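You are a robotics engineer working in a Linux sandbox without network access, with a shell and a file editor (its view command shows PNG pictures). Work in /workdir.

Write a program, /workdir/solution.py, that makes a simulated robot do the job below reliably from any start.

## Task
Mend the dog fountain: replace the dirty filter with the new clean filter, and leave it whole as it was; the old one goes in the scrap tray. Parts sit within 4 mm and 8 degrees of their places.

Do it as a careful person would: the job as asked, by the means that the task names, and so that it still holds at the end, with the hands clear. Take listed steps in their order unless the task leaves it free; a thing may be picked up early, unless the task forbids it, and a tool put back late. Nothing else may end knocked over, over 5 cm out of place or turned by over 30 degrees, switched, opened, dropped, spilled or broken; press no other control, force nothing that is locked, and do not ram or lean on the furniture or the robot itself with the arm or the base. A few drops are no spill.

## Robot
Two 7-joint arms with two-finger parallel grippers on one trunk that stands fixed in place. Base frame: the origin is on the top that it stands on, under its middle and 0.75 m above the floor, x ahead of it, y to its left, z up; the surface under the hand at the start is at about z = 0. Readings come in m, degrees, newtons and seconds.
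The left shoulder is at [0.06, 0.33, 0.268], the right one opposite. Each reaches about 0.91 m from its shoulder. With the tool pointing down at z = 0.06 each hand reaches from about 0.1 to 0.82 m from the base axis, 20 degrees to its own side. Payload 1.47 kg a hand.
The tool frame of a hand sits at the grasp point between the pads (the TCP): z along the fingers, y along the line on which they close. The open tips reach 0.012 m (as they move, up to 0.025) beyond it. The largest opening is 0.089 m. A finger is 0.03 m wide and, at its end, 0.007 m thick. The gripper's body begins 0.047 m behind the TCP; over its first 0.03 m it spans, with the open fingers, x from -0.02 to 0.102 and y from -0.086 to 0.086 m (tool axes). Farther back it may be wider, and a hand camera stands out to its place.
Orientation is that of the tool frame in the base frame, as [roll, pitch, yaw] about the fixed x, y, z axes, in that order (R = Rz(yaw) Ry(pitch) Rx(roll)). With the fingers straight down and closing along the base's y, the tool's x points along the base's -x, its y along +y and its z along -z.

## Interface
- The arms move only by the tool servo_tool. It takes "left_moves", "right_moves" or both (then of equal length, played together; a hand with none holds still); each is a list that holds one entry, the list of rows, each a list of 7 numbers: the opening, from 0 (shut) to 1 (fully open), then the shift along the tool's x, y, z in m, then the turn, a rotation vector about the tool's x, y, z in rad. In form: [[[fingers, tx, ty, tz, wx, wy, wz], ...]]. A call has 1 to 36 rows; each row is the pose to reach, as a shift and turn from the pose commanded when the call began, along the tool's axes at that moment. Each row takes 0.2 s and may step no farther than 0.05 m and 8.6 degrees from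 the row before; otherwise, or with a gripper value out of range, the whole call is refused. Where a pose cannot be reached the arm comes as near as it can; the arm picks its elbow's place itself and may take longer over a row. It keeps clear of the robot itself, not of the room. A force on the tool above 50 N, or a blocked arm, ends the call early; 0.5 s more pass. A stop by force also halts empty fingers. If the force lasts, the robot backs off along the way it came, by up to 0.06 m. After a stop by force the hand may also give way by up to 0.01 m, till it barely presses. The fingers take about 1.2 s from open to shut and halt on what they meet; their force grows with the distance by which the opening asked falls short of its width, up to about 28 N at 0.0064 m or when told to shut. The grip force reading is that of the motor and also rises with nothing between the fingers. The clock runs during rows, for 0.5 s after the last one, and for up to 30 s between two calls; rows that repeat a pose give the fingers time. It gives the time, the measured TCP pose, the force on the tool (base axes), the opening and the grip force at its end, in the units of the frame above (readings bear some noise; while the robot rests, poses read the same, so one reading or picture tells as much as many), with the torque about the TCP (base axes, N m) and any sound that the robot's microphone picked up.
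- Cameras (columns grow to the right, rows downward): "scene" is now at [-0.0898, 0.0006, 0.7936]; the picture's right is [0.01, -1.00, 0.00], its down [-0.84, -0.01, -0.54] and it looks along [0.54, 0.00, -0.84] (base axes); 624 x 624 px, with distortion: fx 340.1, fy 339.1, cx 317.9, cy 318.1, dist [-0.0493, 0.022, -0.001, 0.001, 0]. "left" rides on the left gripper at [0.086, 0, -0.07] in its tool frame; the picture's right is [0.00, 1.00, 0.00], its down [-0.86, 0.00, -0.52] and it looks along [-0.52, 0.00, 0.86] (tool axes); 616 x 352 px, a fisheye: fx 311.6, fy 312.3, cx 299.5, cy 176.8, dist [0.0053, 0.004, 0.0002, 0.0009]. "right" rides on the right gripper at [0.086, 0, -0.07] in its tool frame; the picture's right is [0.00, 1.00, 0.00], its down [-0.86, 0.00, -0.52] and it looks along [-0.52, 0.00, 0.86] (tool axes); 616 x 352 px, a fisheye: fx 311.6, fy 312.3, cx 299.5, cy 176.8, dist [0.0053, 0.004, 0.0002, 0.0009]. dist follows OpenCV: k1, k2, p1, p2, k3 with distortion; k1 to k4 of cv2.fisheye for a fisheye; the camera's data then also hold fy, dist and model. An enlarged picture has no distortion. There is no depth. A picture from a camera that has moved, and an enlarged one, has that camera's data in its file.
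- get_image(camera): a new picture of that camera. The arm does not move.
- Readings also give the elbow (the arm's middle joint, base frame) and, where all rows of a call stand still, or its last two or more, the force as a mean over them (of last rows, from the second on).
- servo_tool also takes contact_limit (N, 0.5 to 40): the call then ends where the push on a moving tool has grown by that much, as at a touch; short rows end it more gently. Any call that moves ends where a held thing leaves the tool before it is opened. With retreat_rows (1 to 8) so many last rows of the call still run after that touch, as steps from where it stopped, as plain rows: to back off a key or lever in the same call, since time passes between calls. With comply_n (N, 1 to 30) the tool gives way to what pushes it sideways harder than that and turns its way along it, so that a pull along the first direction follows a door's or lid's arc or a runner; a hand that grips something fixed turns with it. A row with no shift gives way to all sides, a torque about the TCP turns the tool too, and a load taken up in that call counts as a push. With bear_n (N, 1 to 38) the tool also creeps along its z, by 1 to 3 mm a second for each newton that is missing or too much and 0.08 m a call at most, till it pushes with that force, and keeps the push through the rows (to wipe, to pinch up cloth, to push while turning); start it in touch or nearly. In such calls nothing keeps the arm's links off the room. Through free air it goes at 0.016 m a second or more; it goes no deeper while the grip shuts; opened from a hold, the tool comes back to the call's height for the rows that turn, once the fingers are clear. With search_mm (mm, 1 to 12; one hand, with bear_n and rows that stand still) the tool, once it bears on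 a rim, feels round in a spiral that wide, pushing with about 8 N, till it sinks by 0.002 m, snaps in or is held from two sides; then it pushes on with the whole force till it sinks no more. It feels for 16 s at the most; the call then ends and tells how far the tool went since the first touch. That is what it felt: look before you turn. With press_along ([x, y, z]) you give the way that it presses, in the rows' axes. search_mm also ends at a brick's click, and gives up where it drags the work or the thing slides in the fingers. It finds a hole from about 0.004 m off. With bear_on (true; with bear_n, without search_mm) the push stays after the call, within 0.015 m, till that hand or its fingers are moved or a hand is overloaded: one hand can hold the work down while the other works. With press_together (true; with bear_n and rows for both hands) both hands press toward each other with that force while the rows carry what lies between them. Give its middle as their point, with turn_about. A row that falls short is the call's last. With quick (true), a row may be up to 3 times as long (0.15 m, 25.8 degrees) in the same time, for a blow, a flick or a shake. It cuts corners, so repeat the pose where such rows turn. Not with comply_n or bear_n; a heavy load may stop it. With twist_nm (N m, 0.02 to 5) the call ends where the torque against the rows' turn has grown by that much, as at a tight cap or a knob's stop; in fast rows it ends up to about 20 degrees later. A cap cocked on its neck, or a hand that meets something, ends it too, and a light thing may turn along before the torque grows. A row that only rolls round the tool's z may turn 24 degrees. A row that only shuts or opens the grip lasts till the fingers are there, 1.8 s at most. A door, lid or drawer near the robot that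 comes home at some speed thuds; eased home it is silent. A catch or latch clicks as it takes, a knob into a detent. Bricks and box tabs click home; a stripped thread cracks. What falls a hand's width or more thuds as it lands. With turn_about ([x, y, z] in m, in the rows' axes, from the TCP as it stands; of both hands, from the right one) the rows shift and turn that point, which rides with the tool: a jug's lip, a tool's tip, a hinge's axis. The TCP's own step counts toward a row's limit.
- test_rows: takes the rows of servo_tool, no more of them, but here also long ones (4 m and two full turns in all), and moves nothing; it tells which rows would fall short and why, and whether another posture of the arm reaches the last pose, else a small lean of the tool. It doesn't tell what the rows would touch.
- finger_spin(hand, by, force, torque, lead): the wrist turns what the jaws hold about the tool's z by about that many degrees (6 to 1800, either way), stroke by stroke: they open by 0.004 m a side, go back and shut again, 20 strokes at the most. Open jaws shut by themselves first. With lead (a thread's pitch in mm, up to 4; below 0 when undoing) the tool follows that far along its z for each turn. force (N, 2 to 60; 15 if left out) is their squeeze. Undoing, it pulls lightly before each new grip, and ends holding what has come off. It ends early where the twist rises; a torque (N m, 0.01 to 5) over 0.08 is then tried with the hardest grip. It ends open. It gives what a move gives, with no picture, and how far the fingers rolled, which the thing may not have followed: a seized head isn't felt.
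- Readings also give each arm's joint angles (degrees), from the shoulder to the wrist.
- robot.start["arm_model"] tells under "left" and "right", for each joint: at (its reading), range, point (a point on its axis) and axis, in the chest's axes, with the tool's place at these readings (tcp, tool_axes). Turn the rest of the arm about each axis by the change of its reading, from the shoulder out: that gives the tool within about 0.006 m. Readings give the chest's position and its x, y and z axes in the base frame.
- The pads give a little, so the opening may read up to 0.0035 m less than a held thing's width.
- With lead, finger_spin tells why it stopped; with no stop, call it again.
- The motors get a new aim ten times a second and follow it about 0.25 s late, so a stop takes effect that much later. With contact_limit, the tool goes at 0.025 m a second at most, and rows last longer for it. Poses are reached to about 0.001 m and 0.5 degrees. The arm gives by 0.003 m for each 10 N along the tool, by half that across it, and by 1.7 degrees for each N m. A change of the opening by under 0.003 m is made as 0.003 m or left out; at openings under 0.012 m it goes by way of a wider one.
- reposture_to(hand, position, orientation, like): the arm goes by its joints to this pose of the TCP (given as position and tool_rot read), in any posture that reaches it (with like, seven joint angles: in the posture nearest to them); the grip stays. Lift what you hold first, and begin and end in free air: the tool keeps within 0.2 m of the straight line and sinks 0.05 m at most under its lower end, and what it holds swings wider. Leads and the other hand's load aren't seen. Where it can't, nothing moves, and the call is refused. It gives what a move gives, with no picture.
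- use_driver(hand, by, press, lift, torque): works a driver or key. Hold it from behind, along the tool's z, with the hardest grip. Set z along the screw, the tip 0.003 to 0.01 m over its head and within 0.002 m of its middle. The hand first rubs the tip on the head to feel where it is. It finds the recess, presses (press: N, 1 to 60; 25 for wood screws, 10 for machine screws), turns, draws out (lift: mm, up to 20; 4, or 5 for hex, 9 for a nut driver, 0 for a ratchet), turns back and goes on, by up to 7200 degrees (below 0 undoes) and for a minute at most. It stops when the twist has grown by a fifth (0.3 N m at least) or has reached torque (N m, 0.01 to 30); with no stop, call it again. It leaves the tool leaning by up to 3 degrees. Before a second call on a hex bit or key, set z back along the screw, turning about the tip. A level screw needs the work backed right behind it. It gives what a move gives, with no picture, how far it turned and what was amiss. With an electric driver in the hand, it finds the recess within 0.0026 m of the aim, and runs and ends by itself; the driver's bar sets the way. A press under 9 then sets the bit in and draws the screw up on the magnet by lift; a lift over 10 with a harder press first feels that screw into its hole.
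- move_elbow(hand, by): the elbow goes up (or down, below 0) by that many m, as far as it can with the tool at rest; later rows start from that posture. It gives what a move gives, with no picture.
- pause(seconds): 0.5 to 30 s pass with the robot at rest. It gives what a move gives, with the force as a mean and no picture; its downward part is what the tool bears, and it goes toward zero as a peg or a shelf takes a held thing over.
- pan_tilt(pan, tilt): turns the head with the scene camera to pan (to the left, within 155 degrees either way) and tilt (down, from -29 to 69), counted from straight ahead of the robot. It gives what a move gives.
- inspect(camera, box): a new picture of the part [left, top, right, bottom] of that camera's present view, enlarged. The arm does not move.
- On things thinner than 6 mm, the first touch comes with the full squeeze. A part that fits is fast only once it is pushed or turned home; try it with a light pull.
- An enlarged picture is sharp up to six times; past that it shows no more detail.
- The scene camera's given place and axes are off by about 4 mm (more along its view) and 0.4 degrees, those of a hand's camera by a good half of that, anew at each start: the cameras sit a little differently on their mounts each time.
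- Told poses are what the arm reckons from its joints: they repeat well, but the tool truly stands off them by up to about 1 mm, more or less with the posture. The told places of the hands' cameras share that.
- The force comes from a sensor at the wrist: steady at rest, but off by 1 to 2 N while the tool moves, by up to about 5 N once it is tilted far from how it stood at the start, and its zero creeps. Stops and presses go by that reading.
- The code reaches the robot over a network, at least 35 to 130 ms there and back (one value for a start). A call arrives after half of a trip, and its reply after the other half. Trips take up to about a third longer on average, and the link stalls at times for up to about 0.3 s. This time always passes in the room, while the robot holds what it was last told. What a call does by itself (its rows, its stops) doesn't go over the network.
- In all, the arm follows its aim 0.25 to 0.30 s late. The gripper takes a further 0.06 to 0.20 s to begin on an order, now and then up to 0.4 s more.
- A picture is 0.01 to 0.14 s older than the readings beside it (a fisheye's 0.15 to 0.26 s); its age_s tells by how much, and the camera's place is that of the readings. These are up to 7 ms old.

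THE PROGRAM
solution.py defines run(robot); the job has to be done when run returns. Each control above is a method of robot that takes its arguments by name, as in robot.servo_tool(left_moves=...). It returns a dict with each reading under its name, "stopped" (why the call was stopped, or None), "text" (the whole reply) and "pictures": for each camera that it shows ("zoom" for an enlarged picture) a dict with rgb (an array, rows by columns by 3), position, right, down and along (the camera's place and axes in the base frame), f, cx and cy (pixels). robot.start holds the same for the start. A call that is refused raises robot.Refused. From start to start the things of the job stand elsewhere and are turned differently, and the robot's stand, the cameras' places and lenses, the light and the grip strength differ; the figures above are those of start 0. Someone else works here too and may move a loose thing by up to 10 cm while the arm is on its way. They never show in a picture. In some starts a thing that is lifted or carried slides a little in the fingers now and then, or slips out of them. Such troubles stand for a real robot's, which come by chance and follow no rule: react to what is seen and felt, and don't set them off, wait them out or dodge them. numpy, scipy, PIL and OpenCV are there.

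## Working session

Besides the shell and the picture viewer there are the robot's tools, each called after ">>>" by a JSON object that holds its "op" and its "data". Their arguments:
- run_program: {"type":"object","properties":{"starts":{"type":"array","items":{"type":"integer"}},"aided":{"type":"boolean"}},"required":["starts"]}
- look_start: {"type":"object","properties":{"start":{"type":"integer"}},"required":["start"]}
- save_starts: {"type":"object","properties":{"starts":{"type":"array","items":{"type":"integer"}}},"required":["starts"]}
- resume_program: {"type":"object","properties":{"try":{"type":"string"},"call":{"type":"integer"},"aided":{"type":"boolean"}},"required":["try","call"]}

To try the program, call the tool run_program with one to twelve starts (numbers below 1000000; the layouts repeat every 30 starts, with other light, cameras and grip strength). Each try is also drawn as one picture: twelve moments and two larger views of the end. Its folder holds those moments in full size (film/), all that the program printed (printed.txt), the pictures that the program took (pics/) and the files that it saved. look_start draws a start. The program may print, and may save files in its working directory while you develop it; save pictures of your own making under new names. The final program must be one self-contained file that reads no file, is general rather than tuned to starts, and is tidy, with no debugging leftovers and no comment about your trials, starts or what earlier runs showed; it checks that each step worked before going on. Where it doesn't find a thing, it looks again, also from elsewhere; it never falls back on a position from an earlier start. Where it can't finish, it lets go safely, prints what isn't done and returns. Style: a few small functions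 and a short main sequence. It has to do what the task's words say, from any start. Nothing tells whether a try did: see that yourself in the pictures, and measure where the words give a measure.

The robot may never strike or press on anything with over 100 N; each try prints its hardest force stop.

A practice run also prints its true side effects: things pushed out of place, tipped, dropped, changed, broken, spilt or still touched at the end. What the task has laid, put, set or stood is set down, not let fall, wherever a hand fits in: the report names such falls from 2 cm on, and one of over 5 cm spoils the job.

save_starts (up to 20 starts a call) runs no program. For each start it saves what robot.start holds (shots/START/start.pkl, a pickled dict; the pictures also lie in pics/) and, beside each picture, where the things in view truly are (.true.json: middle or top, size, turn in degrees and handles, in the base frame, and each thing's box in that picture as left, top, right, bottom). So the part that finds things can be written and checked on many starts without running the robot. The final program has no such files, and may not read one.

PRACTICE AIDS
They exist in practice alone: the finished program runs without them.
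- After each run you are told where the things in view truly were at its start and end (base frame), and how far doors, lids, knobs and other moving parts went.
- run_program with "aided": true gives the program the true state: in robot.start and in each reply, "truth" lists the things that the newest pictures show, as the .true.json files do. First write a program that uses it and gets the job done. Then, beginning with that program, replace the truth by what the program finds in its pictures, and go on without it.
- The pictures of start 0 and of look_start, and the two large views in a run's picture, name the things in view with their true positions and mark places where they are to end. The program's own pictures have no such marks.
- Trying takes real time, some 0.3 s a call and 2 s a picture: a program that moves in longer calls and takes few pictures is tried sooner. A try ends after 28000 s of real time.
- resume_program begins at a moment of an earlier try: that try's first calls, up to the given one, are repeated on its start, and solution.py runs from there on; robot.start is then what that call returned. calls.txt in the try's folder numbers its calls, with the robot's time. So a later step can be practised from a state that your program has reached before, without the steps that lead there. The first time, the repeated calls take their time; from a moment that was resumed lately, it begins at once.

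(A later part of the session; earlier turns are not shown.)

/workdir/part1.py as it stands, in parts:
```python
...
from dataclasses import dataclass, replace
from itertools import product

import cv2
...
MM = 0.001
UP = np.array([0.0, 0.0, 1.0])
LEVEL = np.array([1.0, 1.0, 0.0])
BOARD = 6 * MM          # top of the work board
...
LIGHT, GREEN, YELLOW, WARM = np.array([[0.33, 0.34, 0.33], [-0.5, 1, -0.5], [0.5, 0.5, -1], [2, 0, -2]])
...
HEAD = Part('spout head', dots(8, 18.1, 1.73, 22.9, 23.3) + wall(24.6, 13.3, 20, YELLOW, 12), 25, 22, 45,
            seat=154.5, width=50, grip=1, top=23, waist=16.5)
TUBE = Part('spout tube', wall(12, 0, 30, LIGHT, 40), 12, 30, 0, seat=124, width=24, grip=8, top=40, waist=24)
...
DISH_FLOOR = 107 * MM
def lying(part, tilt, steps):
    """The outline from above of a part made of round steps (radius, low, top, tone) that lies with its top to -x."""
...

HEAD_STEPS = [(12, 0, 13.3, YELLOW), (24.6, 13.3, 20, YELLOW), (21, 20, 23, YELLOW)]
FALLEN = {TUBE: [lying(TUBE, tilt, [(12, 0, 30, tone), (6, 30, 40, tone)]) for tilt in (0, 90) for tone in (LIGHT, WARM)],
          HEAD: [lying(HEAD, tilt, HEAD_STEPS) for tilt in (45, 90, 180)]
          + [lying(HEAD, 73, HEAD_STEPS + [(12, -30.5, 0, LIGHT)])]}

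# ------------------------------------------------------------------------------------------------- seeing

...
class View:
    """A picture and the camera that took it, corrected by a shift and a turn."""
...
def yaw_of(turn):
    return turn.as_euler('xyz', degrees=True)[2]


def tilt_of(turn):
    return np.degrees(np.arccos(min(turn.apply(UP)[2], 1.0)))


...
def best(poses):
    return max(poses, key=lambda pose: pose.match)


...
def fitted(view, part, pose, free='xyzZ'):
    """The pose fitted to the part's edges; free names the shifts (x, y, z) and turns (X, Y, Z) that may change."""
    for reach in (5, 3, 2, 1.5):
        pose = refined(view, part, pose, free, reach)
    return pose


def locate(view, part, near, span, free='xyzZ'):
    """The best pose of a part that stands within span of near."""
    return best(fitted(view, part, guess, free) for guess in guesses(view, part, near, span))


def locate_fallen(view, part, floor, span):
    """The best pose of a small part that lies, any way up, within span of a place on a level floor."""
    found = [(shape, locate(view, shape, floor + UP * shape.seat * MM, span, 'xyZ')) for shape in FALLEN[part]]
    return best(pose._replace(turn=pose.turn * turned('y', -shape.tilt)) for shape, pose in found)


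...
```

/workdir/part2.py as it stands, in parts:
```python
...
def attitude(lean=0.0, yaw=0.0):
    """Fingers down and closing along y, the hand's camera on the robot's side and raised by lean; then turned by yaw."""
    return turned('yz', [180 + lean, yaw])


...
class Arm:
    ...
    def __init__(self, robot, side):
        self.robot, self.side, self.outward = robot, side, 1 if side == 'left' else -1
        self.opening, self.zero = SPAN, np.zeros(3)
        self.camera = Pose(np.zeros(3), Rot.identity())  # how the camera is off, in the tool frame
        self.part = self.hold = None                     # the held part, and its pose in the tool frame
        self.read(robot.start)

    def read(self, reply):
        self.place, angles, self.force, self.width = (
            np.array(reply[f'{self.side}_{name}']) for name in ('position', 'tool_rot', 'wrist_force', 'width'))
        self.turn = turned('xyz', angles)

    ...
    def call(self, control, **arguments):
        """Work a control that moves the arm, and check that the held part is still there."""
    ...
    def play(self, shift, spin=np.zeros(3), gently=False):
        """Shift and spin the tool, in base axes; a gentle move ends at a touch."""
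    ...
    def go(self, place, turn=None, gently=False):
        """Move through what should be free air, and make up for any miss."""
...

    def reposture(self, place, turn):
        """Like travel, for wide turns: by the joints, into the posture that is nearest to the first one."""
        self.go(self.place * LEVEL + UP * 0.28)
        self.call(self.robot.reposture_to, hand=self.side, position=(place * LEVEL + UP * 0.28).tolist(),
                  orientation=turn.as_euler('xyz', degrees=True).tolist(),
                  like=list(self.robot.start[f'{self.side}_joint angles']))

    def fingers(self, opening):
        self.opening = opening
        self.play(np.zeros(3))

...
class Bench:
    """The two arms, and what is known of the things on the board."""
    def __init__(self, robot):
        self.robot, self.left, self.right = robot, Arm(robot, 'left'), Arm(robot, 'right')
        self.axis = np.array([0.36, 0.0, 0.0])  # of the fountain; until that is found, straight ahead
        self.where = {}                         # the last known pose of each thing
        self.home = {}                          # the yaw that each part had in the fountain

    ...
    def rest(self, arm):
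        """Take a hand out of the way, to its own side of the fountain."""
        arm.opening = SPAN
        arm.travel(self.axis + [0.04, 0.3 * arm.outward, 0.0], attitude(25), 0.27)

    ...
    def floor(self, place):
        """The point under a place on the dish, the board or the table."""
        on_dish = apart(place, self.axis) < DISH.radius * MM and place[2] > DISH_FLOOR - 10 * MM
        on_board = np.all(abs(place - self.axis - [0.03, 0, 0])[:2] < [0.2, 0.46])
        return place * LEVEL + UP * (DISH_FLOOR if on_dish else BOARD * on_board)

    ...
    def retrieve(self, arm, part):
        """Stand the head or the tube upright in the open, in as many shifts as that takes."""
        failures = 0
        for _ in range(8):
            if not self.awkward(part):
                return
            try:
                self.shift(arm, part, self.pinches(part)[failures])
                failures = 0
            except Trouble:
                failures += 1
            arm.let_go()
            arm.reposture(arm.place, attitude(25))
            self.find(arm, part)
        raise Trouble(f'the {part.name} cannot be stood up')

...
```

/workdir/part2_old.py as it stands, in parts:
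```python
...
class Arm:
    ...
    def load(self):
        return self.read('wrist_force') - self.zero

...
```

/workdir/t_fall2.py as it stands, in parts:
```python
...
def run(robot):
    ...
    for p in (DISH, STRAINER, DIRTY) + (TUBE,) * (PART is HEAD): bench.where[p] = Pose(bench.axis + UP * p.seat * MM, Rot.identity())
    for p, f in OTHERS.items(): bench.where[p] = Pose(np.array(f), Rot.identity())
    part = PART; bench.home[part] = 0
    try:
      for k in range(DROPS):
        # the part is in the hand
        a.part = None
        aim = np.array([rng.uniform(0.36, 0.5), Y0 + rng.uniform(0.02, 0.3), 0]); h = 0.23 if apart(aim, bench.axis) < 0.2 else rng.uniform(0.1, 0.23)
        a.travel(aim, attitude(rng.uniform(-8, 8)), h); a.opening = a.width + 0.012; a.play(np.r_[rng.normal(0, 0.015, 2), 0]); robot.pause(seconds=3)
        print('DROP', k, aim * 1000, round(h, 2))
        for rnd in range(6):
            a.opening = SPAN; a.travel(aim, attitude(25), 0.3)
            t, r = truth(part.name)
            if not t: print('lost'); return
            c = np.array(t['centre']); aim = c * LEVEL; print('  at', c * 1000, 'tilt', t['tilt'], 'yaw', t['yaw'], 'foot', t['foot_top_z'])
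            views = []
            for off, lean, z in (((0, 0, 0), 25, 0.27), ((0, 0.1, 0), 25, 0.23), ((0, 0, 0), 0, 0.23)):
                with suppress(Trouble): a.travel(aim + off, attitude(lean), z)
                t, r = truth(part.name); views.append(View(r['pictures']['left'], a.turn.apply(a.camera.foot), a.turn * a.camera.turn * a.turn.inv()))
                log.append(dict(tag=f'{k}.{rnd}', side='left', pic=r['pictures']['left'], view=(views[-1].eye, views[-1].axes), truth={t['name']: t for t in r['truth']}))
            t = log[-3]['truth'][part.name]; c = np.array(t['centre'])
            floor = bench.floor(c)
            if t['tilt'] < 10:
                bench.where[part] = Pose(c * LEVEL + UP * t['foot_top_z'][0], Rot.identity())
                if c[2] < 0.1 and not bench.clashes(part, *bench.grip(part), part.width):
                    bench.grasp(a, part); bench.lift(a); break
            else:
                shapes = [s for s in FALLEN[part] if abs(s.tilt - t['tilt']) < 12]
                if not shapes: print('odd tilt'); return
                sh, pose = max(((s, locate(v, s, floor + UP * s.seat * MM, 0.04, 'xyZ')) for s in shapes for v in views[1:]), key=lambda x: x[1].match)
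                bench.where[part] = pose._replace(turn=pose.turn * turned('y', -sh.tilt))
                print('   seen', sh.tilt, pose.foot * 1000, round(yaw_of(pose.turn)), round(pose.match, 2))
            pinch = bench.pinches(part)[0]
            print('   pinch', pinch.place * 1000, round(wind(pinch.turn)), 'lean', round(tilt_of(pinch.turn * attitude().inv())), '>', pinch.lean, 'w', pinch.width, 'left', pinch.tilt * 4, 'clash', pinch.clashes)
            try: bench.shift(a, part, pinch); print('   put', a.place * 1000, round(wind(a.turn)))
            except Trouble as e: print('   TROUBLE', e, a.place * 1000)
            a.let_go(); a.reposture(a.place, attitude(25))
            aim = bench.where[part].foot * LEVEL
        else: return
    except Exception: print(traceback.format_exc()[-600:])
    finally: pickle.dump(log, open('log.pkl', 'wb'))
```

```bash
cd /workdir && grep -n -B3 -A3 "repost" runs/033_start30/calls.txt | head -50
```

```text
172-172 217.1 s get_image
173-173 218.8 s servo_tool
174-174 219.7 s servo_tool
175:175 226.0 s reposture_to
176-176 227.4 s servo_tool
177-177 229.3 s servo_tool
178-178 230.1 s servo_tool
--
424-424 448.0 s servo_tool
425-425 450.4 s servo_tool
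426-426 451.2 s servo_tool
427:427 456.3 s reposture_to
428-428 457.6 s servo_tool
429-429 458.5 s servo_tool
430-430 458.6 s get_image
--
438-438 465.3 s get_image
439-439 467.1 s servo_tool
440-440 467.9 s servo_tool
441:441 473.5 s reposture_to
442-442 474.8 s servo_tool
443-443 476.6 s servo_tool
444-444 477.4 s servo_tool
--
688-688 693.2 s servo_tool
689-689 695.7 s servo_tool
690-690 696.5 s servo_tool
691:691 701.1 s reposture_to
692-692 702.5 s servo_tool
693-693 703.3 s servo_tool
694-694 703.4 s get_image
--
701-701 709.5 s get_image
702-702 711.3 s servo_tool
703-703 712.1 s servo_tool
704:704 716.7 s reposture_to
705-705 717.9 s servo_tool
706-706 719.7 s servo_tool
707-707 720.6 s servo_tool
--
951-951 936.2 s servo_tool
952-952 938.7 s servo_tool
953-953 939.5 s servo_tool
954:954 944.2 s reposture_to
955-955 945.6 s servo_tool
956-956 946.4 s servo_tool
957-957 946.5 s get_image
--
966-966 954.5 s get_image
967-967 956.0 s servo_tool
```

```bash
cd /workdir && sed -n 175,196p runs/033_start30/calls.txt | tr '\n' ';'; cat > t_x.py <<'E'

def run(robot):
    np.set_printoptions(linewidth=200, suppress=True, precision=1)
    bench = Bench(robot); a = bench.left; a.opening = 0.066
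    place = np.array([414.7, 138.2, 47.6]) * MM; turn = attitude(-10, 276)
    before = place - turn.apply(UP) * 50 * MM
    f = robot.servo_tool
    class R:
        Refused = robot.Refused; start = robot.start
        def __getattr__(s, n):
            def c(**k):
                r = getattr(robot, n)(**k); print(n[:5], np.array(r['left_position']) * 1000, r['left_tool_rot'], r['left_wrist_force'], r['left_width'], r['left_joint angles'], (r['stopped'] or '')[:150], [x[:200] for x in r['text'].split('\n') if 'reach' in x]); return r
            return c
    a.robot = R()
    try:
        a.go(before + UP * 60 * MM); a.go(before, gently=True); a.go(place, gently=True); a.fingers(0.0); a.go(before, gently=True)
        a.reposture(np.array([0.456, 0.16, 0]), attitude(59, 90))
    except Trouble as e: print(e)
E
cat part1.py part2.py t_x.py > solution.py
```

```text
175 226.0 s reposture_to;176 227.4 s servo_tool;177 229.3 s servo_tool;178 230.1 s servo_tool;179 234.1 s servo_tool;180 235.0 s servo_tool;181 238.4 s servo_tool;182 239.2 s servo_tool;183 241.2 s servo_tool;184 244.6 s servo_tool;185 245.4 s servo_tool;186 247.9 s servo_tool;187 248.7 s servo_tool;188 249.7 s servo_tool;189 250.5 s servo_tool;190 251.3 s servo_tool;191 252.2 s servo_tool;192 253.0 s servo_tool;193 253.8 s servo_tool;194 254.7 s servo_tool;195 255.5 s servo_tool;196 256.3 s servo_tool;
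```

>>> {"op": "resume_program", "data": {"try": "runs/033_start30", "call": 176}}

```text
start 30: the program ran to its end; ended at 253 s after 12 calls; force stops 0; side effects: fountain head is still touched; picture: runs/034_start30/film.png
truly, at the start (base frame, m): clean filter middle [0.47, 0.377, 0.019], turned 171.0 degrees; drinking dish middle [0.336, 0.0, 0.114], turned -90.0 degrees; spout tube middle [0.336, 0.0, 0.144], turned -90.0 degrees; spout head middle [0.336, 0.0, 0.166], turned -90.0 degrees; fountain scrap top [0.436, -0.36, 0.01], turned -90.0 degrees; dog fountain middle [0.336, 0.0, 0.077], turned -90.0 degrees; grey work board middle [0.366, 0.0, 0.003], turned -90.0 degrees
truly, at the end (base frame, m): clean filter middle [0.47, 0.377, 0.019], turned 171.0 degrees; drinking dish middle [0.336, 0.0, 0.114], turned -90.0 degrees; spout tube middle [0.456, 0.146, 0.247], turned 81.0 degrees; spout head middle [0.456, 0.145, 0.269], turned 81.0 degrees; fountain scrap top [0.436, -0.36, 0.01], turned -90.0 degrees; scrap tray middle [0.436, -0.36, 0.019], turned -90.0 degrees; dog fountain middle [0.336, 0.0, 0.077], turned -90.0 degrees; grey work board middle [0.366, 0.0, 0.003], turned -90.0 degrees; yellow t-shirt middle [0.692, -0.009, 0.032], its own corners (two of the hem, then the upper outer ends) [[0.771, -0.005, 0.001], [0.699, -0.013, 0.001], [0.643, 0.089, 0.001], [0.747, -0.086, 0.001]], the middle of its top edge [0.608, 0.013, 0.005], 21% lying open; dog fountain leaflet middle [0.725, -0.354, 0.133], turned -101.0 degrees; folded purple t-shirt middle [0.715, 0.345, 0.031], turned 91.0 degrees; folded green t-shirt middle [0.705, 0.341, 0.01], turned 89.0 degrees
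servo [414.3 147.6 157.4] [-179.8, 10.0, 95.9] [0.1, -0.2, 0.2] 0.0659 [38.4, 16.1, -21.9, 110.2, -160.7, -52.5, -78.1]  []
servo [414.3 146.3 157. ] [-179.8, 10.0, 95.9] [0.1, -0.3, 0.1] 0.0659 [38.5, 16.1, -21.8, 110.2, -160.7, -52.5, -77.9]  []
servo [413.7 147.   96.2] [-179.8, 10.0, 95.9] [0.2, -0.1, 0.2] 0.0659 [35.5, 21.1, -19.6, 114.4, -156.4, -44.2, -83.6]  []
servo [413.8 146.9  96.5] [-179.8, 10.0, 95.9] [0.2, -0.1, 0.2] 0.0659 [35.5, 21.1, -19.6, 114.4, -156.4, -44.2, -83.5]  []
servo [414.7 137.3  48.1] [-179.8, 10.0, 95.9] [0.1, -0.1, 0.3] 0.0659 [33.5, 26.9, -16.7, 115.0, -152.4, -38.3, -87.1]  []
servo [414.7 138.4  47.9] [-179.8, 10.0, 95.9] [0.2, -0.2, 0.2] 0.0659 [33.3, 26.8, -16.7, 115.1, -152.4, -38.2, -87.3]  []
servo [414.7 138.4  48. ] [-179.8, 10.0, 95.9] [0.2, -0.3, 0.5] 0.0491 [33.3, 26.8, -16.7, 115.1, -152.4, -38.3, -87.2]  []
servo [413.2 147.6  96.6] [-179.8, 10.0, 95.9] [0.3, -0.3, -0.2] 0.0491 [35.4, 21.0, -19.5, 114.5, -156.5, -44.2, -83.5]  []
servo [414.2 146.2  96.2] [-179.8, 10.0, 95.9] [0.3, -0.2, -0.1] 0.0491 [35.4, 21.3, -19.4, 114.1, -156.5, -44.3, -83.4]  []
servo [413.6 146.3 280.6] [-179.8, 10.0, 95.9] [0.2, -0.2, -0.1] 0.0491 [39.9, 10.5, -21.9, 96.1, -166.1, -70.6, -69.9]  []
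servo [414.4 146.3 280.6] [-179.8, 10.0, 95.9] [0.3, -0.3, -0.1] 0.0491 [39.8, 10.7, -21.9, 95.9, -166.0, -70.7, -69.9]  []
repos [455.8 160.2 279.7] [180.0, -58.8, -89.9] [0.5, 0.0, -0.1] 0.0491 [-7.9, 19.5, -0.3, 110.3, -119.3, -76.3, 51.6]  []
```

```bash
cd /workdir && cat > t_x.py <<'E'

def run(robot):
    np.set_printoptions(linewidth=200, suppress=True, precision=0)
    rng = np.random.default_rng(1)
    bench = Bench(robot); a = bench.left
    bench.axis = np.array([0.336, 0, 0]); bench.rest(bench.right); bench.rest(a)
    def rep(place, lean, yaw, low):
        like = list(robot.start['left_joint angles']); like[6] = min((like[6] + yaw + 215) % 360 - 215, 175); like[6] = max(like[6], -175)
        turn = attitude(lean, yaw)
        try:
            r = robot.reposture_to(hand='left', position=[*place, 0.28], orientation=turn.as_euler('xyz', degrees=True).tolist(), like=like)
        except robot.Refused as e:
            return f'REFUSED {str(e)[:230]}'
        a.read(r)
        t = robot.test_rows(left_moves=[[[1, *a.turn.inv().apply([0, 0, low - 0.28]).tolist(), 0, 0, 0]]])
        return f"{np.array(r['left_joint angles'])} {'' if t['text'].startswith('every') else t['text'][:150]}"
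    for k in range(12):
        p = [round(rng.uniform(0.25, 0.55), 2), round(rng.uniform(0.05, 0.4), 2)]; yaw = k * 30 + 6; lean = [-10, -35, 45][k % 3]
        print('pick', p, lean, yaw, rep(p, lean, yaw, 0.035))
        q = [round(rng.uniform(0.44, 0.52), 2), round(rng.uniform(0.15, 0.4), 2)]; yaw = [90, 135, 180, 90][k % 4]; lean = [62, 55, -35][k % 3]
        print(' put', q, lean, yaw, rep(q, lean, yaw, 0.035))
        print('  back', rep(q, 25, 0, 0.2))
E
cat part1.py part2.py t_x.py > solution.py
```

```text
(no output)
```

>>> {"op": "run_program", "data": {"starts": [30]}}

```text
start 30: the program ran to its end; ended at 135 s after 75 calls; force stops 0; side effects: none; picture: runs/035_start30/film.png
truly, at the start (base frame, m): clean filter middle [0.47, 0.377, 0.019], turned 171.0 degrees; drinking dish middle [0.336, 0.0, 0.114], turned -90.0 degrees; spout tube middle [0.336, 0.0, 0.144], turned -90.0 degrees; spout head middle [0.336, 0.0, 0.166], turned -90.0 degrees; fountain scrap top [0.436, -0.36, 0.01], turned -90.0 degrees; dog fountain middle [0.336, 0.0, 0.077], turned -90.0 degrees; grey work board middle [0.366, 0.0, 0.003], turned -90.0 degrees
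truly, at the end (base frame, m): clean filter middle [0.47, 0.377, 0.019], turned 171.0 degrees; drinking dish middle [0.336, 0.0, 0.114], turned -90.0 degrees; spout tube middle [0.336, 0.0, 0.144], turned -90.0 degrees; spout head middle [0.336, 0.0, 0.166], turned -90.0 degrees; fountain scrap top [0.436, -0.36, 0.01], turned -90.0 degrees; scrap tray middle [0.436, -0.36, 0.019], turned -90.0 degrees; folded purple t-shirt middle [0.715, 0.345, 0.031], turned 91.0 degrees; folded green t-shirt middle [0.705, 0.341, 0.01], turned 89.0 degrees; dog fountain middle [0.336, 0.0, 0.077], turned -90.0 degrees; dog fountain leaflet middle [0.725, -0.354, 0.133], turned -101.0 degrees; grey work board middle [0.366, 0.0, 0.003], turned -90.0 degrees
pick [0.4, 0.38] -10 6 [  45.  -48.  -40.  140.  -33.   73. -153.] 
 put [0.45, 0.39] 62 90 [ 75. -84. -77. 118. -19.  82. -75.] 
  back [ 113.  -72.  -66.   94.  -50.  130. -136.] 
pick [0.34, 0.2] -35 36 [ 52. -41.  -2. 150. -38.  74. -81.] 
 put [0.51, 0.25] 55 135 [ 78. -81. -74. 147. -73.  36.   2.] 
  back [  11.   18.   -4.   84.    4.  103. -172.] 
pick [0.41, 0.06] 45 66 [  83.  -14.  -61.  124.   36.   68. -107.] 
 put [0.5, 0.28] -35 180 [  4.  25.   0.  76.   3. 114.   5.] 
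  back [   6.   15.   -1.   88.    2.  102. -175.] 
pick [0.35, 0.33] -10 96 [ 50. -43. -31. 139. -29.  87. -53.] 
 put [0.46, 0.26] 62 90 [ 80. -77. -77. 132. -15.  61. -72.] 
  back [ 126.  -64.  -73.   94.  -42.  120. -126.] 
pick [0.29, 0.19] -35 126 [ 62. -12. -20. 121. -11. 105. -10.] 
 put [0.46, 0.22] 55 90 [ 73. -41. -72. 134.  19.  58. -95.] 
  back [  19.    9.   -8.   96.    6.  100. -169.] 
pick [0.48, 0.15] 45 156 [ 67. -37. -47. 150. -66.  21.  47.] 
 put [0.48, 0.4] -35 135 [ 30.  11. -28.  98. -18.  98. -43.] 
  back [ 113.  -29. -104.   92.  -24.  106. -168.] 
pick [0.54, 0.3] -10 186 [ 19.   9. -18.  96.   4.  85.   6.] 
 put [0.48, 0.22] 62 180 [  37.  -35.  -22.  156. -108.   24.  108.] 
  back [  17.   13.   -6.   92.    6.  100. -170.] 
pick [0.3, 0.39] -35 216 [ 55. -42. -60. 125. -11. 106.  46.] 
 put [0.48, 0.18] 55 90 [ 84. -42. -75. 132.  17.  52. -90.] 
  back [  13.   15.    4.   89.    6.  101. -164.] 
pick [0.44, 0.32] 45 246 [ 27. -22.  -1. 139. -48.  73. 111.] 
 put [0.49, 0.38] -35 90 [ 49.  -8. -36. 119. -39.  79. -65.] 
  back [ 116.  -36. -100.   89.  -27.  109. -162.] 
pick [0.26, 0.24] -10 276 [ 49. -65. -21. 153. -12.  83. 135.] 
 put [0.48, 0.17] 62 135 [ 81. -67. -77. 152. -95.  16.  30.] 
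  back [  16.   15.    1.   88.    7.  101. -163.] 
pick [0.44, 0.35] -35 306 [  -7.    1.  -22.  116. -140.  -64. -101.] 
 put [0.49, 0.22] 55 180 [ 18. -30.  -8. 153. -87.  11.  90.] 
  back [  17.   15.   -6.   88.    6.  102. -170.] 
pick [0.5, 0.23] 45 336 [ -12.   48.   56.   56.  -30.  135. -168.] 
 put [0.48, 0.34] -35 90 [ 52.  -7. -34. 119. -37.  82. -61.] 
  back [ 117.  -51.  -84.   91.  -37.  115. -146.]
```

```bash
cd /workdir && python - <<'E'
s=open('part2.py').read()
a=s.index("    def reposture(self"); b=s.index("    def fingers(self")
s=s[:a]+'''    def reposture(self, place, turn):
        """Like travel, for wide turns: by the joints, into the first posture but for the wrist's roll."""
        roll = (self.outward * yaw_of(turn) - 140) % 360 - 195
        self.go(self.place * LEVEL + UP * 0.28)
        self.call(self.robot.reposture_to, hand=self.side, position=(place * LEVEL + UP * 0.28).tolist(),
                  orientation=turn.as_euler('xyz', degrees=True).tolist(),
                  like=[*self.robot.start[f'{self.side}_joint angles'][:6], float(roll)])

'''+s[b:]
open('part2.py','w').write(s)
s=open('t_fall2.py').read()
s=s.replace("def run(robot):","Trouble.__init__ = lambda s, m: (print('   T', m[:200]), Exception.__init__(s, m))[1]\ndef run(robot):")
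s=s.replace("for rnd in range(6)","for rnd in range(4)")
s=s.replace("a.opening = a.width + 0.012; a.play(np.r_[rng.normal(0, 0.015, 2), 0])","a.opening = a.width + 0.006; a.play(np.r_[rng.normal(0, 0.05, 2), 0])")
open('t_fall2.py','w').write(s)
E
(cat part1.py part2.py; echo "Y0, PART, DROPS, OTHERS, CAM = 0.0, HEAD, 6, {CLEAN: (0.470, 0.378, 0.006)}, [-1.2, -2.6, -2.2, -0.5, -1.5, -0.2]"; cat t_fall2.py) > solution.py; python -c "import solution"; grep -n "MOVE\|slide l" runs/027_start34/debug.txt | head -4 | cut -c1-150; grep -m1 "sight clean" runs/027_start34/debug.txt; grep -m1 camera runs/027_start34/debug.txt
```

```text
6:[27 42s] MOVE left spout head park
13:[60 74s]   slide l 193.3 16 True [334.5 100.5 194. ] load [ 0.1 -0.2  0. ] foot 167.4
14:[73 84s]   slide l 213.1 14 True [334.7 100.4 214. ] load [ 0.3 -0.1  0.1] foot 187.4
18:[93 111s]   slide l 56.7 4 True [321.  425.4  56.4] load [-0.2  0.1 -0.1] foot 30.2
[14 22s]   sight clean filter #3 [426.  331.3   6.6] yaw 20 tilt 0.0 m 0.92 
[11 18s] camera left [ 0.8  0.5 -9. ] [ 0.5 -3.3  0.2] axis [335.4 100.7   0. ]
```

>>> {"op": "resume_program", "data": {"try": "runs/027_start30", "call": 65, "aided": true}}

```text
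start 30: the program ran to its end; ended at 1314 s after 1071 calls; force stops 0; side effects: fountain head is still touched; picture: runs/036_start30/film.png
truly, at the start (base frame, m): clean filter middle [0.47, 0.377, 0.019], turned 171.0 degrees; drinking dish middle [0.336, 0.0, 0.114], turned -90.0 degrees; spout tube middle [0.336, 0.0, 0.144], turned -90.0 degrees; spout head middle [0.336, 0.0, 0.166], turned -90.0 degrees; fountain scrap top [0.436, -0.36, 0.01], turned -90.0 degrees; dog fountain middle [0.336, 0.0, 0.077], turned -90.0 degrees; grey work board middle [0.366, 0.0, 0.003], turned -90.0 degrees
truly, at the end (base frame, m): clean filter middle [0.47, 0.377, 0.019], turned 171.0 degrees; drinking dish middle [0.336, 0.001, 0.114], turned -90.0 degrees; spout tube middle [0.456, 0.148, 0.136], turned 9.0 degrees; spout head middle [0.456, 0.148, 0.158], turned 9.0 degrees; fountain scrap top [0.436, -0.36, 0.01], turned -90.0 degrees; dog fountain middle [0.336, 0.0, 0.077], turned -90.0 degrees; grey work board middle [0.366, 0.0, 0.003], turned -90.0 degrees; scrap tray middle [0.436, -0.36, 0.019], turned -90.0 degrees; yellow t-shirt middle [0.692, -0.009, 0.032], its own corners (two of the hem, then the upper outer ends) [[0.771, -0.005, 0.001], [0.699, -0.013, 0.001], [0.643, 0.089, 0.001], [0.747, -0.086, 0.001]], the middle of its top edge [0.608, 0.013, 0.005], 21% lying open; folded purple t-shirt middle [0.715, 0.345, 0.031], turned 91.0 degrees; folded green t-shirt middle [0.705, 0.341, 0.01], turned 89.0 degrees; dog fountain leaflet middle [0.725, -0.354, 0.133], turned -101.0 degrees
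0.21
  at [425. 250.  29.] tilt 73 yaw -38.0 foot [-0.006, 0.065]
   seen 73 [426.2 264.3  26.4] 83 0.74
   pinch [424.1 247.8  47.6] 83 lean 10 > 59 w 50 left 0.0 clash 0
   put [456.1 159.7  55.9] 90
  at [455. 146.  48.] tilt 0 yaw -63.0 foot [0.036, 0.059]
DROP 1 [399.   34.8   0. ] 0.23
  at [392.  -6. 130.] tilt 73 yaw -28.0 foot [0.095, 0.166]
   seen 73 [392.9 -19.  127.4] -78 0.45
   pinch [388.5   1.4 150.1] 102 lean 45 > -24 w 50 left 0.0 clash 25
   T the left arm refused a move: it found no way there; nothing moved
   put [381.7  36.8 151.1] 102
  at [384.  30. 131.] tilt 72 yaw -29.0 foot [0.096, 0.165]
   seen 73 [388.6  42.9 127.4] 69 0.5
   pinch [382.5  27.5 148.6] 69 lean 10 > 59 w 50 left 0.0 clash 0
   put [455.6 160.8  56.5] 90
  at [456. 147.  48.] tilt 0 yaw -23.0 foot [0.036, 0.059]
DROP 2 [478.2 245.3   0. ] 0.11
  at [551. 220.  30.] tilt 73 yaw -73.0 foot [-0.008, 0.067]
   seen 73 [539.4 220.7  26.4] -179 0.68
   pinch [552.8 221.1  48.1] 181 lean 25 > 62 w 50 left 32.0 clash 0
   put [456.3 159.5  62.1] 90
  at [457. 124.  30.] tilt 73 yaw -164.0 foot [-0.008, 0.067]
   seen 73 [456.1 138.8  26.4] 90 0.76
   pinch [456.1 123.   47.5] 90 lean 0 > 65 w 50 left 4.0 clash 0
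   put [455.5 159.6  57.2] 90
  at [456. 149.  48.] tilt 0 yaw -135.0 foot [0.036, 0.059]
DROP 3 [461.7 263.    0. ] 0.11
  at [469. 299.  30.] tilt 72 yaw -165.0 foot [-0.005, 0.064]
   T the left hand cannot get to [0.5 0.3 0.3]
   T the left hand cannot get to [0.5 0.4 0.2]
   seen 73 [464.  288.3  26.4] -112 0.81
   pinch [471.9 307.7  49.1] 68 lean 45 > -24 w 50 left 0.0 clash 0
   T the left arm refused a move: it found no way there; nothing moved
   put [486.1 338.2  61.5] 68
  at [484. 330.  38.] tilt 56 yaw -147.0 foot [0.005, 0.072]
   seen 45 [484.  322.8  14.5] -113 0.65
   pinch [490.4 338.3  44. ] 67 lean 45 > 4 w 50 left 0.0 clash 98
   put [456.4 159.6  60.8] 90
  at [456. 145.  48.] tilt 0 yaw -111.0 foot [0.036, 0.059]
DROP 4 [394.6 152.6   0. ] 0.23
  at [354. 123.  48.] tilt 0 yaw -92.0 foot [0.036, 0.059]
   pinch [354.  123.9  68.9] 270 lean 10 > -10 w 50 left 0.0 clash 0
   put [456.4 160.2  69.4] 90
  at [456. 161.  48.] tilt 0 yaw 88.0 foot [0.036, 0.059]
DROP 5 [375.3 263.5   0. ] 0.14
  at [399. 238.  29.] tilt 73 yaw 49.0 foot [-0.001, 0.06]
   seen 73 [389.8 247.4  26.4] 137 0.71
   pinch [401.9 236.   47.6] 137 lean 10 > 59 w 50 left 0.0 clash 0
   put [456.3 160.1  58.2] 90
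  at [456. 147.  48.] tilt 0 yaw 9.0 foot [0.036, 0.059]
```

```bash
cd /workdir && grep -c "cannot get" runs/027_*/debug.txt runs/024_*/debug.txt | tr '\n' ' '; python - <<'E'
s=open('part2.py').read()
s=s.replace('''        self.go(self.place * LEVEL + UP * 0.28)
        self.call(''','''        self.go(self.place * LEVEL + UP * 0.28)
        self.play(np.zeros(3), (attitude(0, yaw_of(self.turn) + 180) * self.turn.inv()).as_rotvec())
        self.call(''')
s=s.replace("arm.reposture(arm.place, attitude(25))","arm.reposture(self.axis + [0.04, 0.2 * arm.outward, 0.0], attitude(25))")
open('part2.py','w').write(s)
s=open('part1.py').read()
a=s.index("HEAD_STEPS = "); b=s.index("# ------------------------------------------------------------------------------------------------- seeing")
s=s[:a]+'''@cache
def fallen_looks(part, on_steel):
    """The ways in which the tube, or the head with or without it, comes to lie after a fall."""
    white = WARM if on_steel else LIGHT
    if part is TUBE:
        return [lying(TUBE, tilt, [(12, 0, 30, white), (6, 30, 40, white)]) for tilt in (0, 90)]
    head = [(12, 0, 13.3, YELLOW), (24.6, 13.3, 20, YELLOW), (21, 20, 23, YELLOW)]
    return [lying(HEAD, tilt, head) for tilt in (45, 90, 180)] + [lying(HEAD, 73, head + [(12, -30.5, 0, white)])]


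'''+s[b:]
s=s.replace("for shape in FALLEN[part]]","\n             for shape in fallen_looks(part, bool(floor[2] > 0.1))]").replace("'xyZ')) \n","'xyZ'))\n")
s=s.replace("from itertools import product\n","from functools import cache\nfrom itertools import product\n")
open('part1.py','w').write(s)
s=open('t_fall2.py').read()
s=s.replace("FALLEN[part]","fallen_looks(part, bool(floor[2] > 0.1))").replace("a.reposture(a.place, attitude(25))","a.reposture(bench.axis + [0.04, 0.2, 0], attitude(25))")
s=s.replace("if not shapes: print('odd tilt'); return","if not shapes: print('odd tilt'); shapes = fallen_looks(part, bool(floor[2] > 0.1))")
open('t_fall2.py','w').write(s)
E
(cat part1.py part2.py; echo "Y0, PART, DROPS, OTHERS, CAM = 0.1, HEAD, 6, {CLEAN: (0.426, 0.331, 0.006)}, [0.8, 0.5, -9, 0.5, -3.3, 0.2]"; cat t_fall2.py) > solution.py; python -c "import solution"
```

```text
runs/027_start30/debug.txt:0 runs/027_start33/debug.txt:0 runs/027_start34/debug.txt:0 runs/027_start35/debug.txt:0 runs/027_start36/debug.txt:0 runs/027_start38/debug.txt:1 runs/027_start39/debug.txt:2 runs/027_start40/debug.txt:0 runs/024_start32/debug.txt:0 runs/024_start37/debug.txt:0 runs/024_start41/debug.txt:0 runs/024_start48/debug.txt:0 
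```

>>> {"op": "resume_program", "data": {"try": "runs/027_start34", "call": 73, "aided": true}}

```text
start 34: the program ran to its end; ended at 1638 s after 1474 calls; force stops 0; side effects: fountain head is still touched; picture: runs/037_start34/film.png
truly, at the start (base frame, m): clean filter middle [0.427, 0.332, 0.019], turned 140.0 degrees; drinking dish middle [0.336, 0.1, 0.114], turned -90.0 degrees; spout tube middle [0.336, 0.1, 0.144], turned -90.0 degrees; spout head middle [0.336, 0.1, 0.166], turned -90.0 degrees; fountain scrap top [0.436, -0.26, 0.01], turned -90.0 degrees; dog fountain middle [0.336, 0.1, 0.077], turned -90.0 degrees; grey work board middle [0.366, 0.1, 0.003], turned -90.0 degrees; scrap tray middle [0.436, -0.26, 0.019], turned -90.0 degrees
truly, at the end (base frame, m): clean filter middle [0.427, 0.332, 0.019], turned 140.0 degrees; drinking dish middle [0.336, 0.1, 0.114], turned -90.0 degrees; spout tube middle [0.336, 0.1, 0.144], turned -90.0 degrees; spout head middle [0.523, 0.437, 0.128], turned 9.0 degrees; fountain scrap top [0.436, -0.26, 0.01], turned -90.0 degrees; folded purple t-shirt middle [0.716, 0.445, 0.031], turned 91.0 degrees; folded green t-shirt middle [0.706, 0.441, 0.01], turned 88.0 degrees; scrap tray middle [0.436, -0.26, 0.019], turned -90.0 degrees; dog fountain middle [0.336, 0.1, 0.077], turned -90.0 degrees; grey work board middle [0.366, 0.1, 0.003], turned -90.0 degrees; yellow t-shirt middle [0.692, 0.091, 0.032], its own corners (two of the hem, then the upper outer ends) [[0.771, 0.095, 0.001], [0.699, 0.087, 0.001], [0.643, 0.189, 0.001], [0.747, 0.014, 0.001]], the middle of its top edge [0.608, 0.113, 0.005], 21% lying open; dog fountain leaflet middle [0.747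, -0.233, 0.133], turned -95.0 degrees
e encountered in arccos
  return np.degrees(np.arccos(min(turn.apply(UP)[2], 1.0)))
   pinch [342.1 141.5 134. ] 91 lean 0 > 65 w 50 left 112.0 clash 0
   put [521.2 435.   36.9] 135
  at [547. 408.  18.] tilt 180 yaw 120.0 foot [0.006, 0.029]
   seen 180 [545.6 407.7  29. ] 0 1.0
   pinch [542.  407.7  37.7] 360 lean 35 > 61 w 50 left 80.0 clash 0
   T the left arm refused a move: it found no way there; nothing moved
   put [512.8 408.5  45.6] 360
  at [497. 408.  18.] tilt 180 yaw 120.0 foot [0.006, 0.029]
   seen 180 [495.6 407.7  29. ] 0 1.0
   pinch [495.6 411.3  37.7] 270 lean 35 > 65 w 50 left 76.0 clash 0
   put [521.7 434.4  30.4] 135
  at [518. 437.  18.] tilt 0 yaw 110.0 foot [0.006, 0.029]
DROP 1 [381.4 159.6   0. ] 0.23
  at [381. 142. 119.] tilt 0 yaw 52.0 foot [0.107, 0.13]
   pinch [381.  142.  139.8] 180 lean 0 > 0 w 50 left 0.0 clash 0
   put [519.2 434.2  38.6] 1
  at [519. 434.  18.] tilt 0 yaw -127.0 foot [0.006, 0.029]
DROP 2 [400.5 298.2   0. ] 0.15
  at [292. 318.  18.] tilt 0 yaw 9.0 foot [0.006, 0.029]
DROP 3 [398.6 282.8   0. ] 0.23
  at [466. 246.  18.] tilt 180 yaw 100.0 foot [0.006, 0.029]
   seen 180 [465.  245.9  29. ] 1 1.0
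   pinch [465. 251.  37.] 91 lean 45 > -32 w 50 left 100.0 clash 0
   put [522.2 435.1  39.4] 360
  at [571. 436.  17.] tilt 167 yaw 7.0 foot [-0.001, 0.034]
odd tilt
   seen 180 [569.7 434.3  23. ] 0 0.91
   pinch [566.1 434.3  31.7] 360 lean 35 > 65 w 50 left 76.0 clash 33
   T the left arm refused a move: it found no way there; nothing moved
   put [538.  429.9  47.3] 360
  at [516. 430.  18.] tilt 180 yaw 9.0 foot [0.006, 0.029]
   seen 180 [514.4 431.3  29. ] 0 1.0
   pinch [514.4 434.9  37.7] 270 lean 35 > 65 w 50 left 76.0 clash 0
   put [520.4 435.4  31.9] 135
  at [518. 438.  18.] tilt 0 yaw -144.0 foot [0.006, 0.029]
DROP 4 [416.5 154.6   0. ] 0.23
  at [445.  17.  18.] tilt 0 yaw 41.0 foot [0.006, 0.029]
   pinch [445.   17.   38.8] 120 lean 0 > 0 w 50 left 0.0 clash 0
   put [520.5 434.9  38.3] 0
  at [520. 436.  18.] tilt 0 yaw -79.0 foot [0.006, 0.029]
DROP 5 [416.  256.6   0. ] 0.23
  at [407. 267.  21.] tilt 38 yaw -85.0 foot [-0.008, 0.051]
   seen 45 [408.7 275.2  14.5] 65 0.79
   pinch [404.9 266.7  43. ] 65 lean 25 > 62 w 50 left 4.0 clash 4
   put [520.8 435.6  36. ] 135
  at [530. 427.  18.] tilt 0 yaw -21.0 foot [0.006, 0.029]
   pinch [529.3 427.4  38.9] 330 lean 10 > -10 w 50 left 0.0 clash 0
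   put [522.1 435.8  38.9] 360
  at [523. 435.  18.] tilt 0 yaw 9.0 foot [0.006, 0.029]
```

```bash
cd /workdir && python - <<'E'
s=open('part1.py').read()
s=s.replace("np.arccos(min(turn.apply(UP)[2], 1.0))","np.arccos(np.clip(turn.apply(UP)[2], -1, 1))")
s=s.replace("for tilt in (45, 90, 180)]","for tilt in (38, 90, 180)]")
open('part1.py','w').write(s)
E
cat > t_disc.py <<'E'
import pickle, glob, sys, numpy as np
from part1 import *
from multiprocessing import Pool
np.set_printoptions(precision=0, suppress=True, linewidth=200)
def cases():
    for d,part,y0 in (('030_start36',TUBE,0),('031_start36',TUBE,0),('032_start30',HEAD,0),('036_start30',HEAD,0),('037_start34',HEAD,0.1)):
        L=[l for l in pickle.load(open(f'runs/{d}/log.pkl','rb')) if l['tag']!='s']
        for i in range(0,len(L)-2,3):
            t=L[i]['truth'].get(part.name)
            if t and (t['tilt']>10 or part is TUBE): yield d,part is TUBE,y0,i,L[i:i+3],t
def view(l):
    v=View(l['pic'])
    if 'view' in l: v.eye,v.axes=l['view']
    return v
def job(c):
    d,tube,y0,i,ls,t=c; part=TUBE if tube else HEAD; c=np.array(t['centre'])
    z=DISH_FLOOR if c[2]>0.1 else BOARD*(c[0]<0.566); floor=c*LEVEL+UP*z
    vs=[view(l) for l in ls]; out=f"{d[:3]} {i:2d} t{t['tilt']:3d} z{z*1000:3.0f}"
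    for v in vs:
        r=[(sh.tilt,locate(v,sh,floor+UP*sh.seat*MM,0.04,'xyZ')) for sh in fallen_looks(part,z>0.1)]
        out+=' | '+' '.join(f"{a}:{p.match:.2f}/{yaw_of(p.turn):.0f}" for a,p in r)
    if not tube:
        p=best(locate(vs[0],HEAD,c*LEVEL+UP*h,0.06) for h in np.arange(BOARD,0.21,0.008)); q=fitted(vs[0],HEAD,p,'xyzXYZ')
        out+=f" || up {p.match:.2f} {q.match:.2f}/{tilt_of(q.turn):.0f}"
    return out
if __name__=='__main__':
    for o in Pool(4).map(job,list(cases())): print(o)
E
nproc; python t_disc.py
```

```text
2
030  0 t 94 z  0 | 0:0.60/2 90:0.88/-22 | 0:0.46/-15 90:0.86/-22 | 0:0.59/16 90:0.93/-22
030  3 t 88 z  0 | 0:0.61/-1 90:0.95/-26 | 0:0.64/-62 90:0.86/-27 | 0:0.64/-15 90:0.93/-27
030  6 t 88 z  6 | 0:0.62/16 90:0.98/87 | 0:0.53/1 90:0.83/86 | 0:0.41/18 90:0.93/87
030  9 t 88 z  6 | 0:0.55/16 90:0.98/-102 | 0:0.59/48 90:0.90/-102 | 0:0.38/-3 90:0.95/-102
030 12 t 88 z  6 | 0:0.56/18 90:0.95/-88 | 0:0.64/8 90:0.93/-89 | 0:0.47/-1 90:0.93/-90
031  0 t 88 z  6 | 0:0.61/3 90:0.93/-26 | 0:0.64/5 90:1.00/-26 | 0:0.50/-24 90:0.95/-26
031  3 t 88 z  6 | 0:0.61/2 90:0.98/-0 | 0:0.41/0 90:0.98/-1 | 0:0.50/1 90:1.00/0
031  6 t  0 z  6 | 0:1.00/11 90:0.41/-99 | 0:1.00/-6 90:0.48/119 | 0:1.00/-6 90:0.36/-17
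032  0 t 73 z  6 | 38:0.55/-91 90:0.60/-125 180:0.41/2 73:0.77/63 | 38:0.41/36 90:0.65/67 180:0.33/5 73:0.74/63 | 38:0.61/-96 90:0.62/64 180:0.35/-5 73:0.77/63 || up 0.46 0.47/28
032  6 t 72 z  6 | 38:0.45/-59 90:0.55/116 180:0.33/9 73:0.82/113 | 38:0.42/112 90:0.54/-68 180:0.30/-1 73:0.69/113 | 38:0.36/92 90:0.60/119 180:0.30/-22 73:0.65/113 || up 0.45 0.47/3
036  0 t 73 z  6 | 38:0.50/82 90:0.61/-104 180:0.38/-21 73:0.76/82 | 38:0.40/64 90:0.44/-93 180:0.33/-72 73:0.71/82 | 38:0.41/-75 90:0.53/-109 180:0.39/-1 73:0.74/83 || up 0.48 0.48/7
036  6 t 73 z107 | 38:0.41/-93 90:0.53/76 180:0.31/-4 73:0.73/71 | 38:0.42/74 90:0.35/71 180:0.34/3 73:0.44/72 | 38:0.41/-77 90:0.53/-109 180:0.26/7 73:0.64/71 || up 0.41 0.37/15
036  9 t 72 z107 | 38:0.43/-99 90:0.60/71 180:0.25/-9 73:0.81/68 | 38:0.27/63 90:0.33/63 180:0.24/6 73:0.48/69 | 38:0.35/68 90:0.62/-112 180:0.27/1 73:0.60/68 || up 0.40 0.42/25
036 15 t 73 z  6 | 38:0.43/10 90:0.62/-179 180:0.38/16 73:0.76/-179 | 38:0.36/99 90:0.55/176 180:0.35/1 73:0.68/-179 | 38:0.39/-178 90:0.50/1 180:0.28/-3 73:0.66/-179 || up 0.52 0.48/16
036 18 t 73 z  6 | 38:0.51/-74 90:0.54/93 180:0.35/25 73:0.79/90 | 38:0.43/78 90:0.47/-87 180:0.35/-5 73:0.71/90 | 38:0.36/70 90:0.52/94 180:0.37/7 73:0.76/90 || up 0.47 0.43/11
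036 24 t 72 z  6 | 38:0.43/-108 90:0.73/-114 180:0.37/-2 73:0.84/-112 | 38:0.43/-113 90:0.73/-116 180:0.35/-4 73:0.81/-112 | 38:0.38/-84 90:0.57/-118 180:0.28/-5 73:0.68/-112 || up 0.45 0.45/0
036 27 t 56 z  6 | 38:0.55/-111 90:0.59/-94 180:0.38/-34 73:0.66/-112 | 38:0.64/-116 90:0.51/-77 180:0.43/-0 73:0.53/-118 | 38:0.49/-113 90:0.50/-121 180:0.38/21 73:0.73/-118 || up 0.45 0.49/8
036 39 t 73 z  6 | 38:0.43/133 90:0.62/-43 180:0.33/-42 73:0.79/136 | 38:0.50/140 90:0.52/-45 180:0.31/16 73:0.69/137 | 38:0.38/119 90:0.45/-39 180:0.30/-1 73:0.71/137 || up 0.49 0.47/7
037  0 t180 z107 | 38:0.73/-3 90:0.33/127 180:1.00/-0 73:0.28/-92 | 38:0.59/-108 90:0.40/158 180:0.80/-1 73:0.31/-38 | 38:0.55/44 90:0.30/3 180:0.96/1 73:0.26/-72 || up 0.47 0.47/24
037  3 t180 z  6 | 38:0.80/5 90:0.36/-93 180:1.00/0 73:0.39/93 | 38:0.80/-75 90:0.40/-108 180:1.00/-0 73:0.37/-82 | 38:0.68/27 90:0.31/-26 180:1.00/-0 73:0.34/-80 || up 0.56 0.54/8
037  6 t180 z  6 | 38:0.95/-3 90:0.33/-83 180:1.00/44 73:0.31/-124 | 38:0.77/-137 90:0.44/-111 180:1.00/-0 73:0.41/-107 | 38:0.73/24 90:0.40/-6 180:1.00/18 73:0.29/-175 || up 0.57 0.53/7
037 21 t180 z  6 | 38:0.80/9 90:0.37/-90 180:1.00/-0 73:0.26/-23 | 38:1.00/-84 90:0.41/-101 180:1.00/1 73:0.37/-62 | 38:0.89/-17 90:0.41/-7 180:0.65/0 73:0.26/-10 || up 0.56 0.52/1
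037 24 t167 z  0 | 38:0.80/-2 90:0.40/152 180:0.89/-0 73:0.37/4 | 38:1.00/-44 90:0.42/-172 180:0.91/-0 73:0.43/-43 | 38:0.82/6 90:0.39/-110 180:0.91/-1 73:0.38/79 || up 0.48 0.49/24
037 27 t180 z  6 | 38:0.82/-1 90:0.36/-88 180:1.00/-39 73:0.23/95 | 38:0.68/-41 90:0.42/-110 180:0.98/-0 73:0.33/-61 | 38:0.70/-24 90:0.39/-30 180:1.00/0 73:0.31/-10 || up 0.56 0.50/13
037 39 t 38 z  6 | 38:1.00/64 90:0.47/-115 180:0.74/-4 73:0.40/81 | 38:0.98/63 90:0.55/81 180:0.46/13 73:0.50/-96 | 38:1.00/-69 90:0.40/-64 180:0.61/-2 73:0.40/81 || up 0.48 1.00/37
```

```bash
cd /workdir && for n in "spout head" "spout tube" "drinking dish" "hair strainer" "dirty filter" "clean filter" "scrap tray"; do echo "$n: $(grep -h "sight $n" runs/027_*/debug.txt runs/024_*/debug.txt | grep -v NONE | grep -o "m [01]\.[0-9]*" | grep -v "m 0.00" | sort | head -14 | cut -c3- | tr '\n' ' ')"; done; echo; for n in "spout head" "drinking dish" "hair strainer" "dirty filter" "clean filter"; do echo "hold $n: $(grep -h "hold $n" runs/027_*/debug.txt runs/024_*/debug.txt | grep -o " m [01]\.[0-9]*" | sort | head -10 | cut -c4- | tr '\n' ' ')"; done; grep -h "cannot get" runs/027_*/debug.txt; grep -h NONE runs/027_*/debug.txt runs/024_*/debug.txt | grep -v "spout tube" | cut -c1-120
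```

```text
spout head: 0.82 0.82 0.83 0.83 0.83 0.83 0.84 0.84 0.85 0.85 0.85 0.85 0.86 0.87 
spout tube: 0.71 0.75 0.75 0.81 0.82 0.82 0.82 0.83 0.84 0.85 0.85 0.85 0.85 0.85 
drinking dish: 0.70 0.71 0.73 0.74 0.74 0.74 0.74 0.75 0.75 0.75 0.75 0.76 0.76 0.77 
hair strainer: 0.48 0.49 0.50 0.50 0.51 0.51 0.51 0.52 0.53 0.53 0.53 0.53 0.53 0.53 
dirty filter: 0.50 0.55 0.57 0.57 0.59 0.59 0.60 0.60 0.60 0.60 0.61 0.61 0.61 0.62 
clean filter: 0.72 0.73 0.73 0.74 0.74 0.74 0.74 0.75 0.75 0.76 0.77 0.77 0.77 0.77 
scrap tray: 0.65 0.65 0.67 0.67 0.68 0.69 0.69 0.69 0.69 0.69 0.70 0.94 0.96 0.96 

hold spout head: 0.77 0.78 0.79 0.80 0.80 0.81 0.82 0.82 0.82 0.82 
hold drinking dish: 0.27 0.39 0.68 0.68 0.69 0.70 0.70 0.71 0.71 0.71 
hold hair strainer: 0.51 0.53 0.53 0.54 0.54 0.54 0.54 0.55 0.55 0.55 
hold dirty filter: 0.41 0.43 0.43 0.43 0.44 0.47 0.48 0.48 0.48 0.49 
hold clean filter: 0.69 0.72 0.72 0.72 0.73 0.73 0.73 0.74 0.74 0.74 
[87 118s] TROUBLE the right hand cannot get to [ 0.3 -0.2  0.1]
[90 122s] TROUBLE the right hand cannot get to [ 0.3 -0.1  0.1]
[304 365s] TROUBLE the right hand cannot get to [ 0.3 -0.1  0.1]
[788 945s]   sight drinking dish #93 NONE [ 259.4 -158.    71.8] yaw -6 tilt 0.0 m 0.39 
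```

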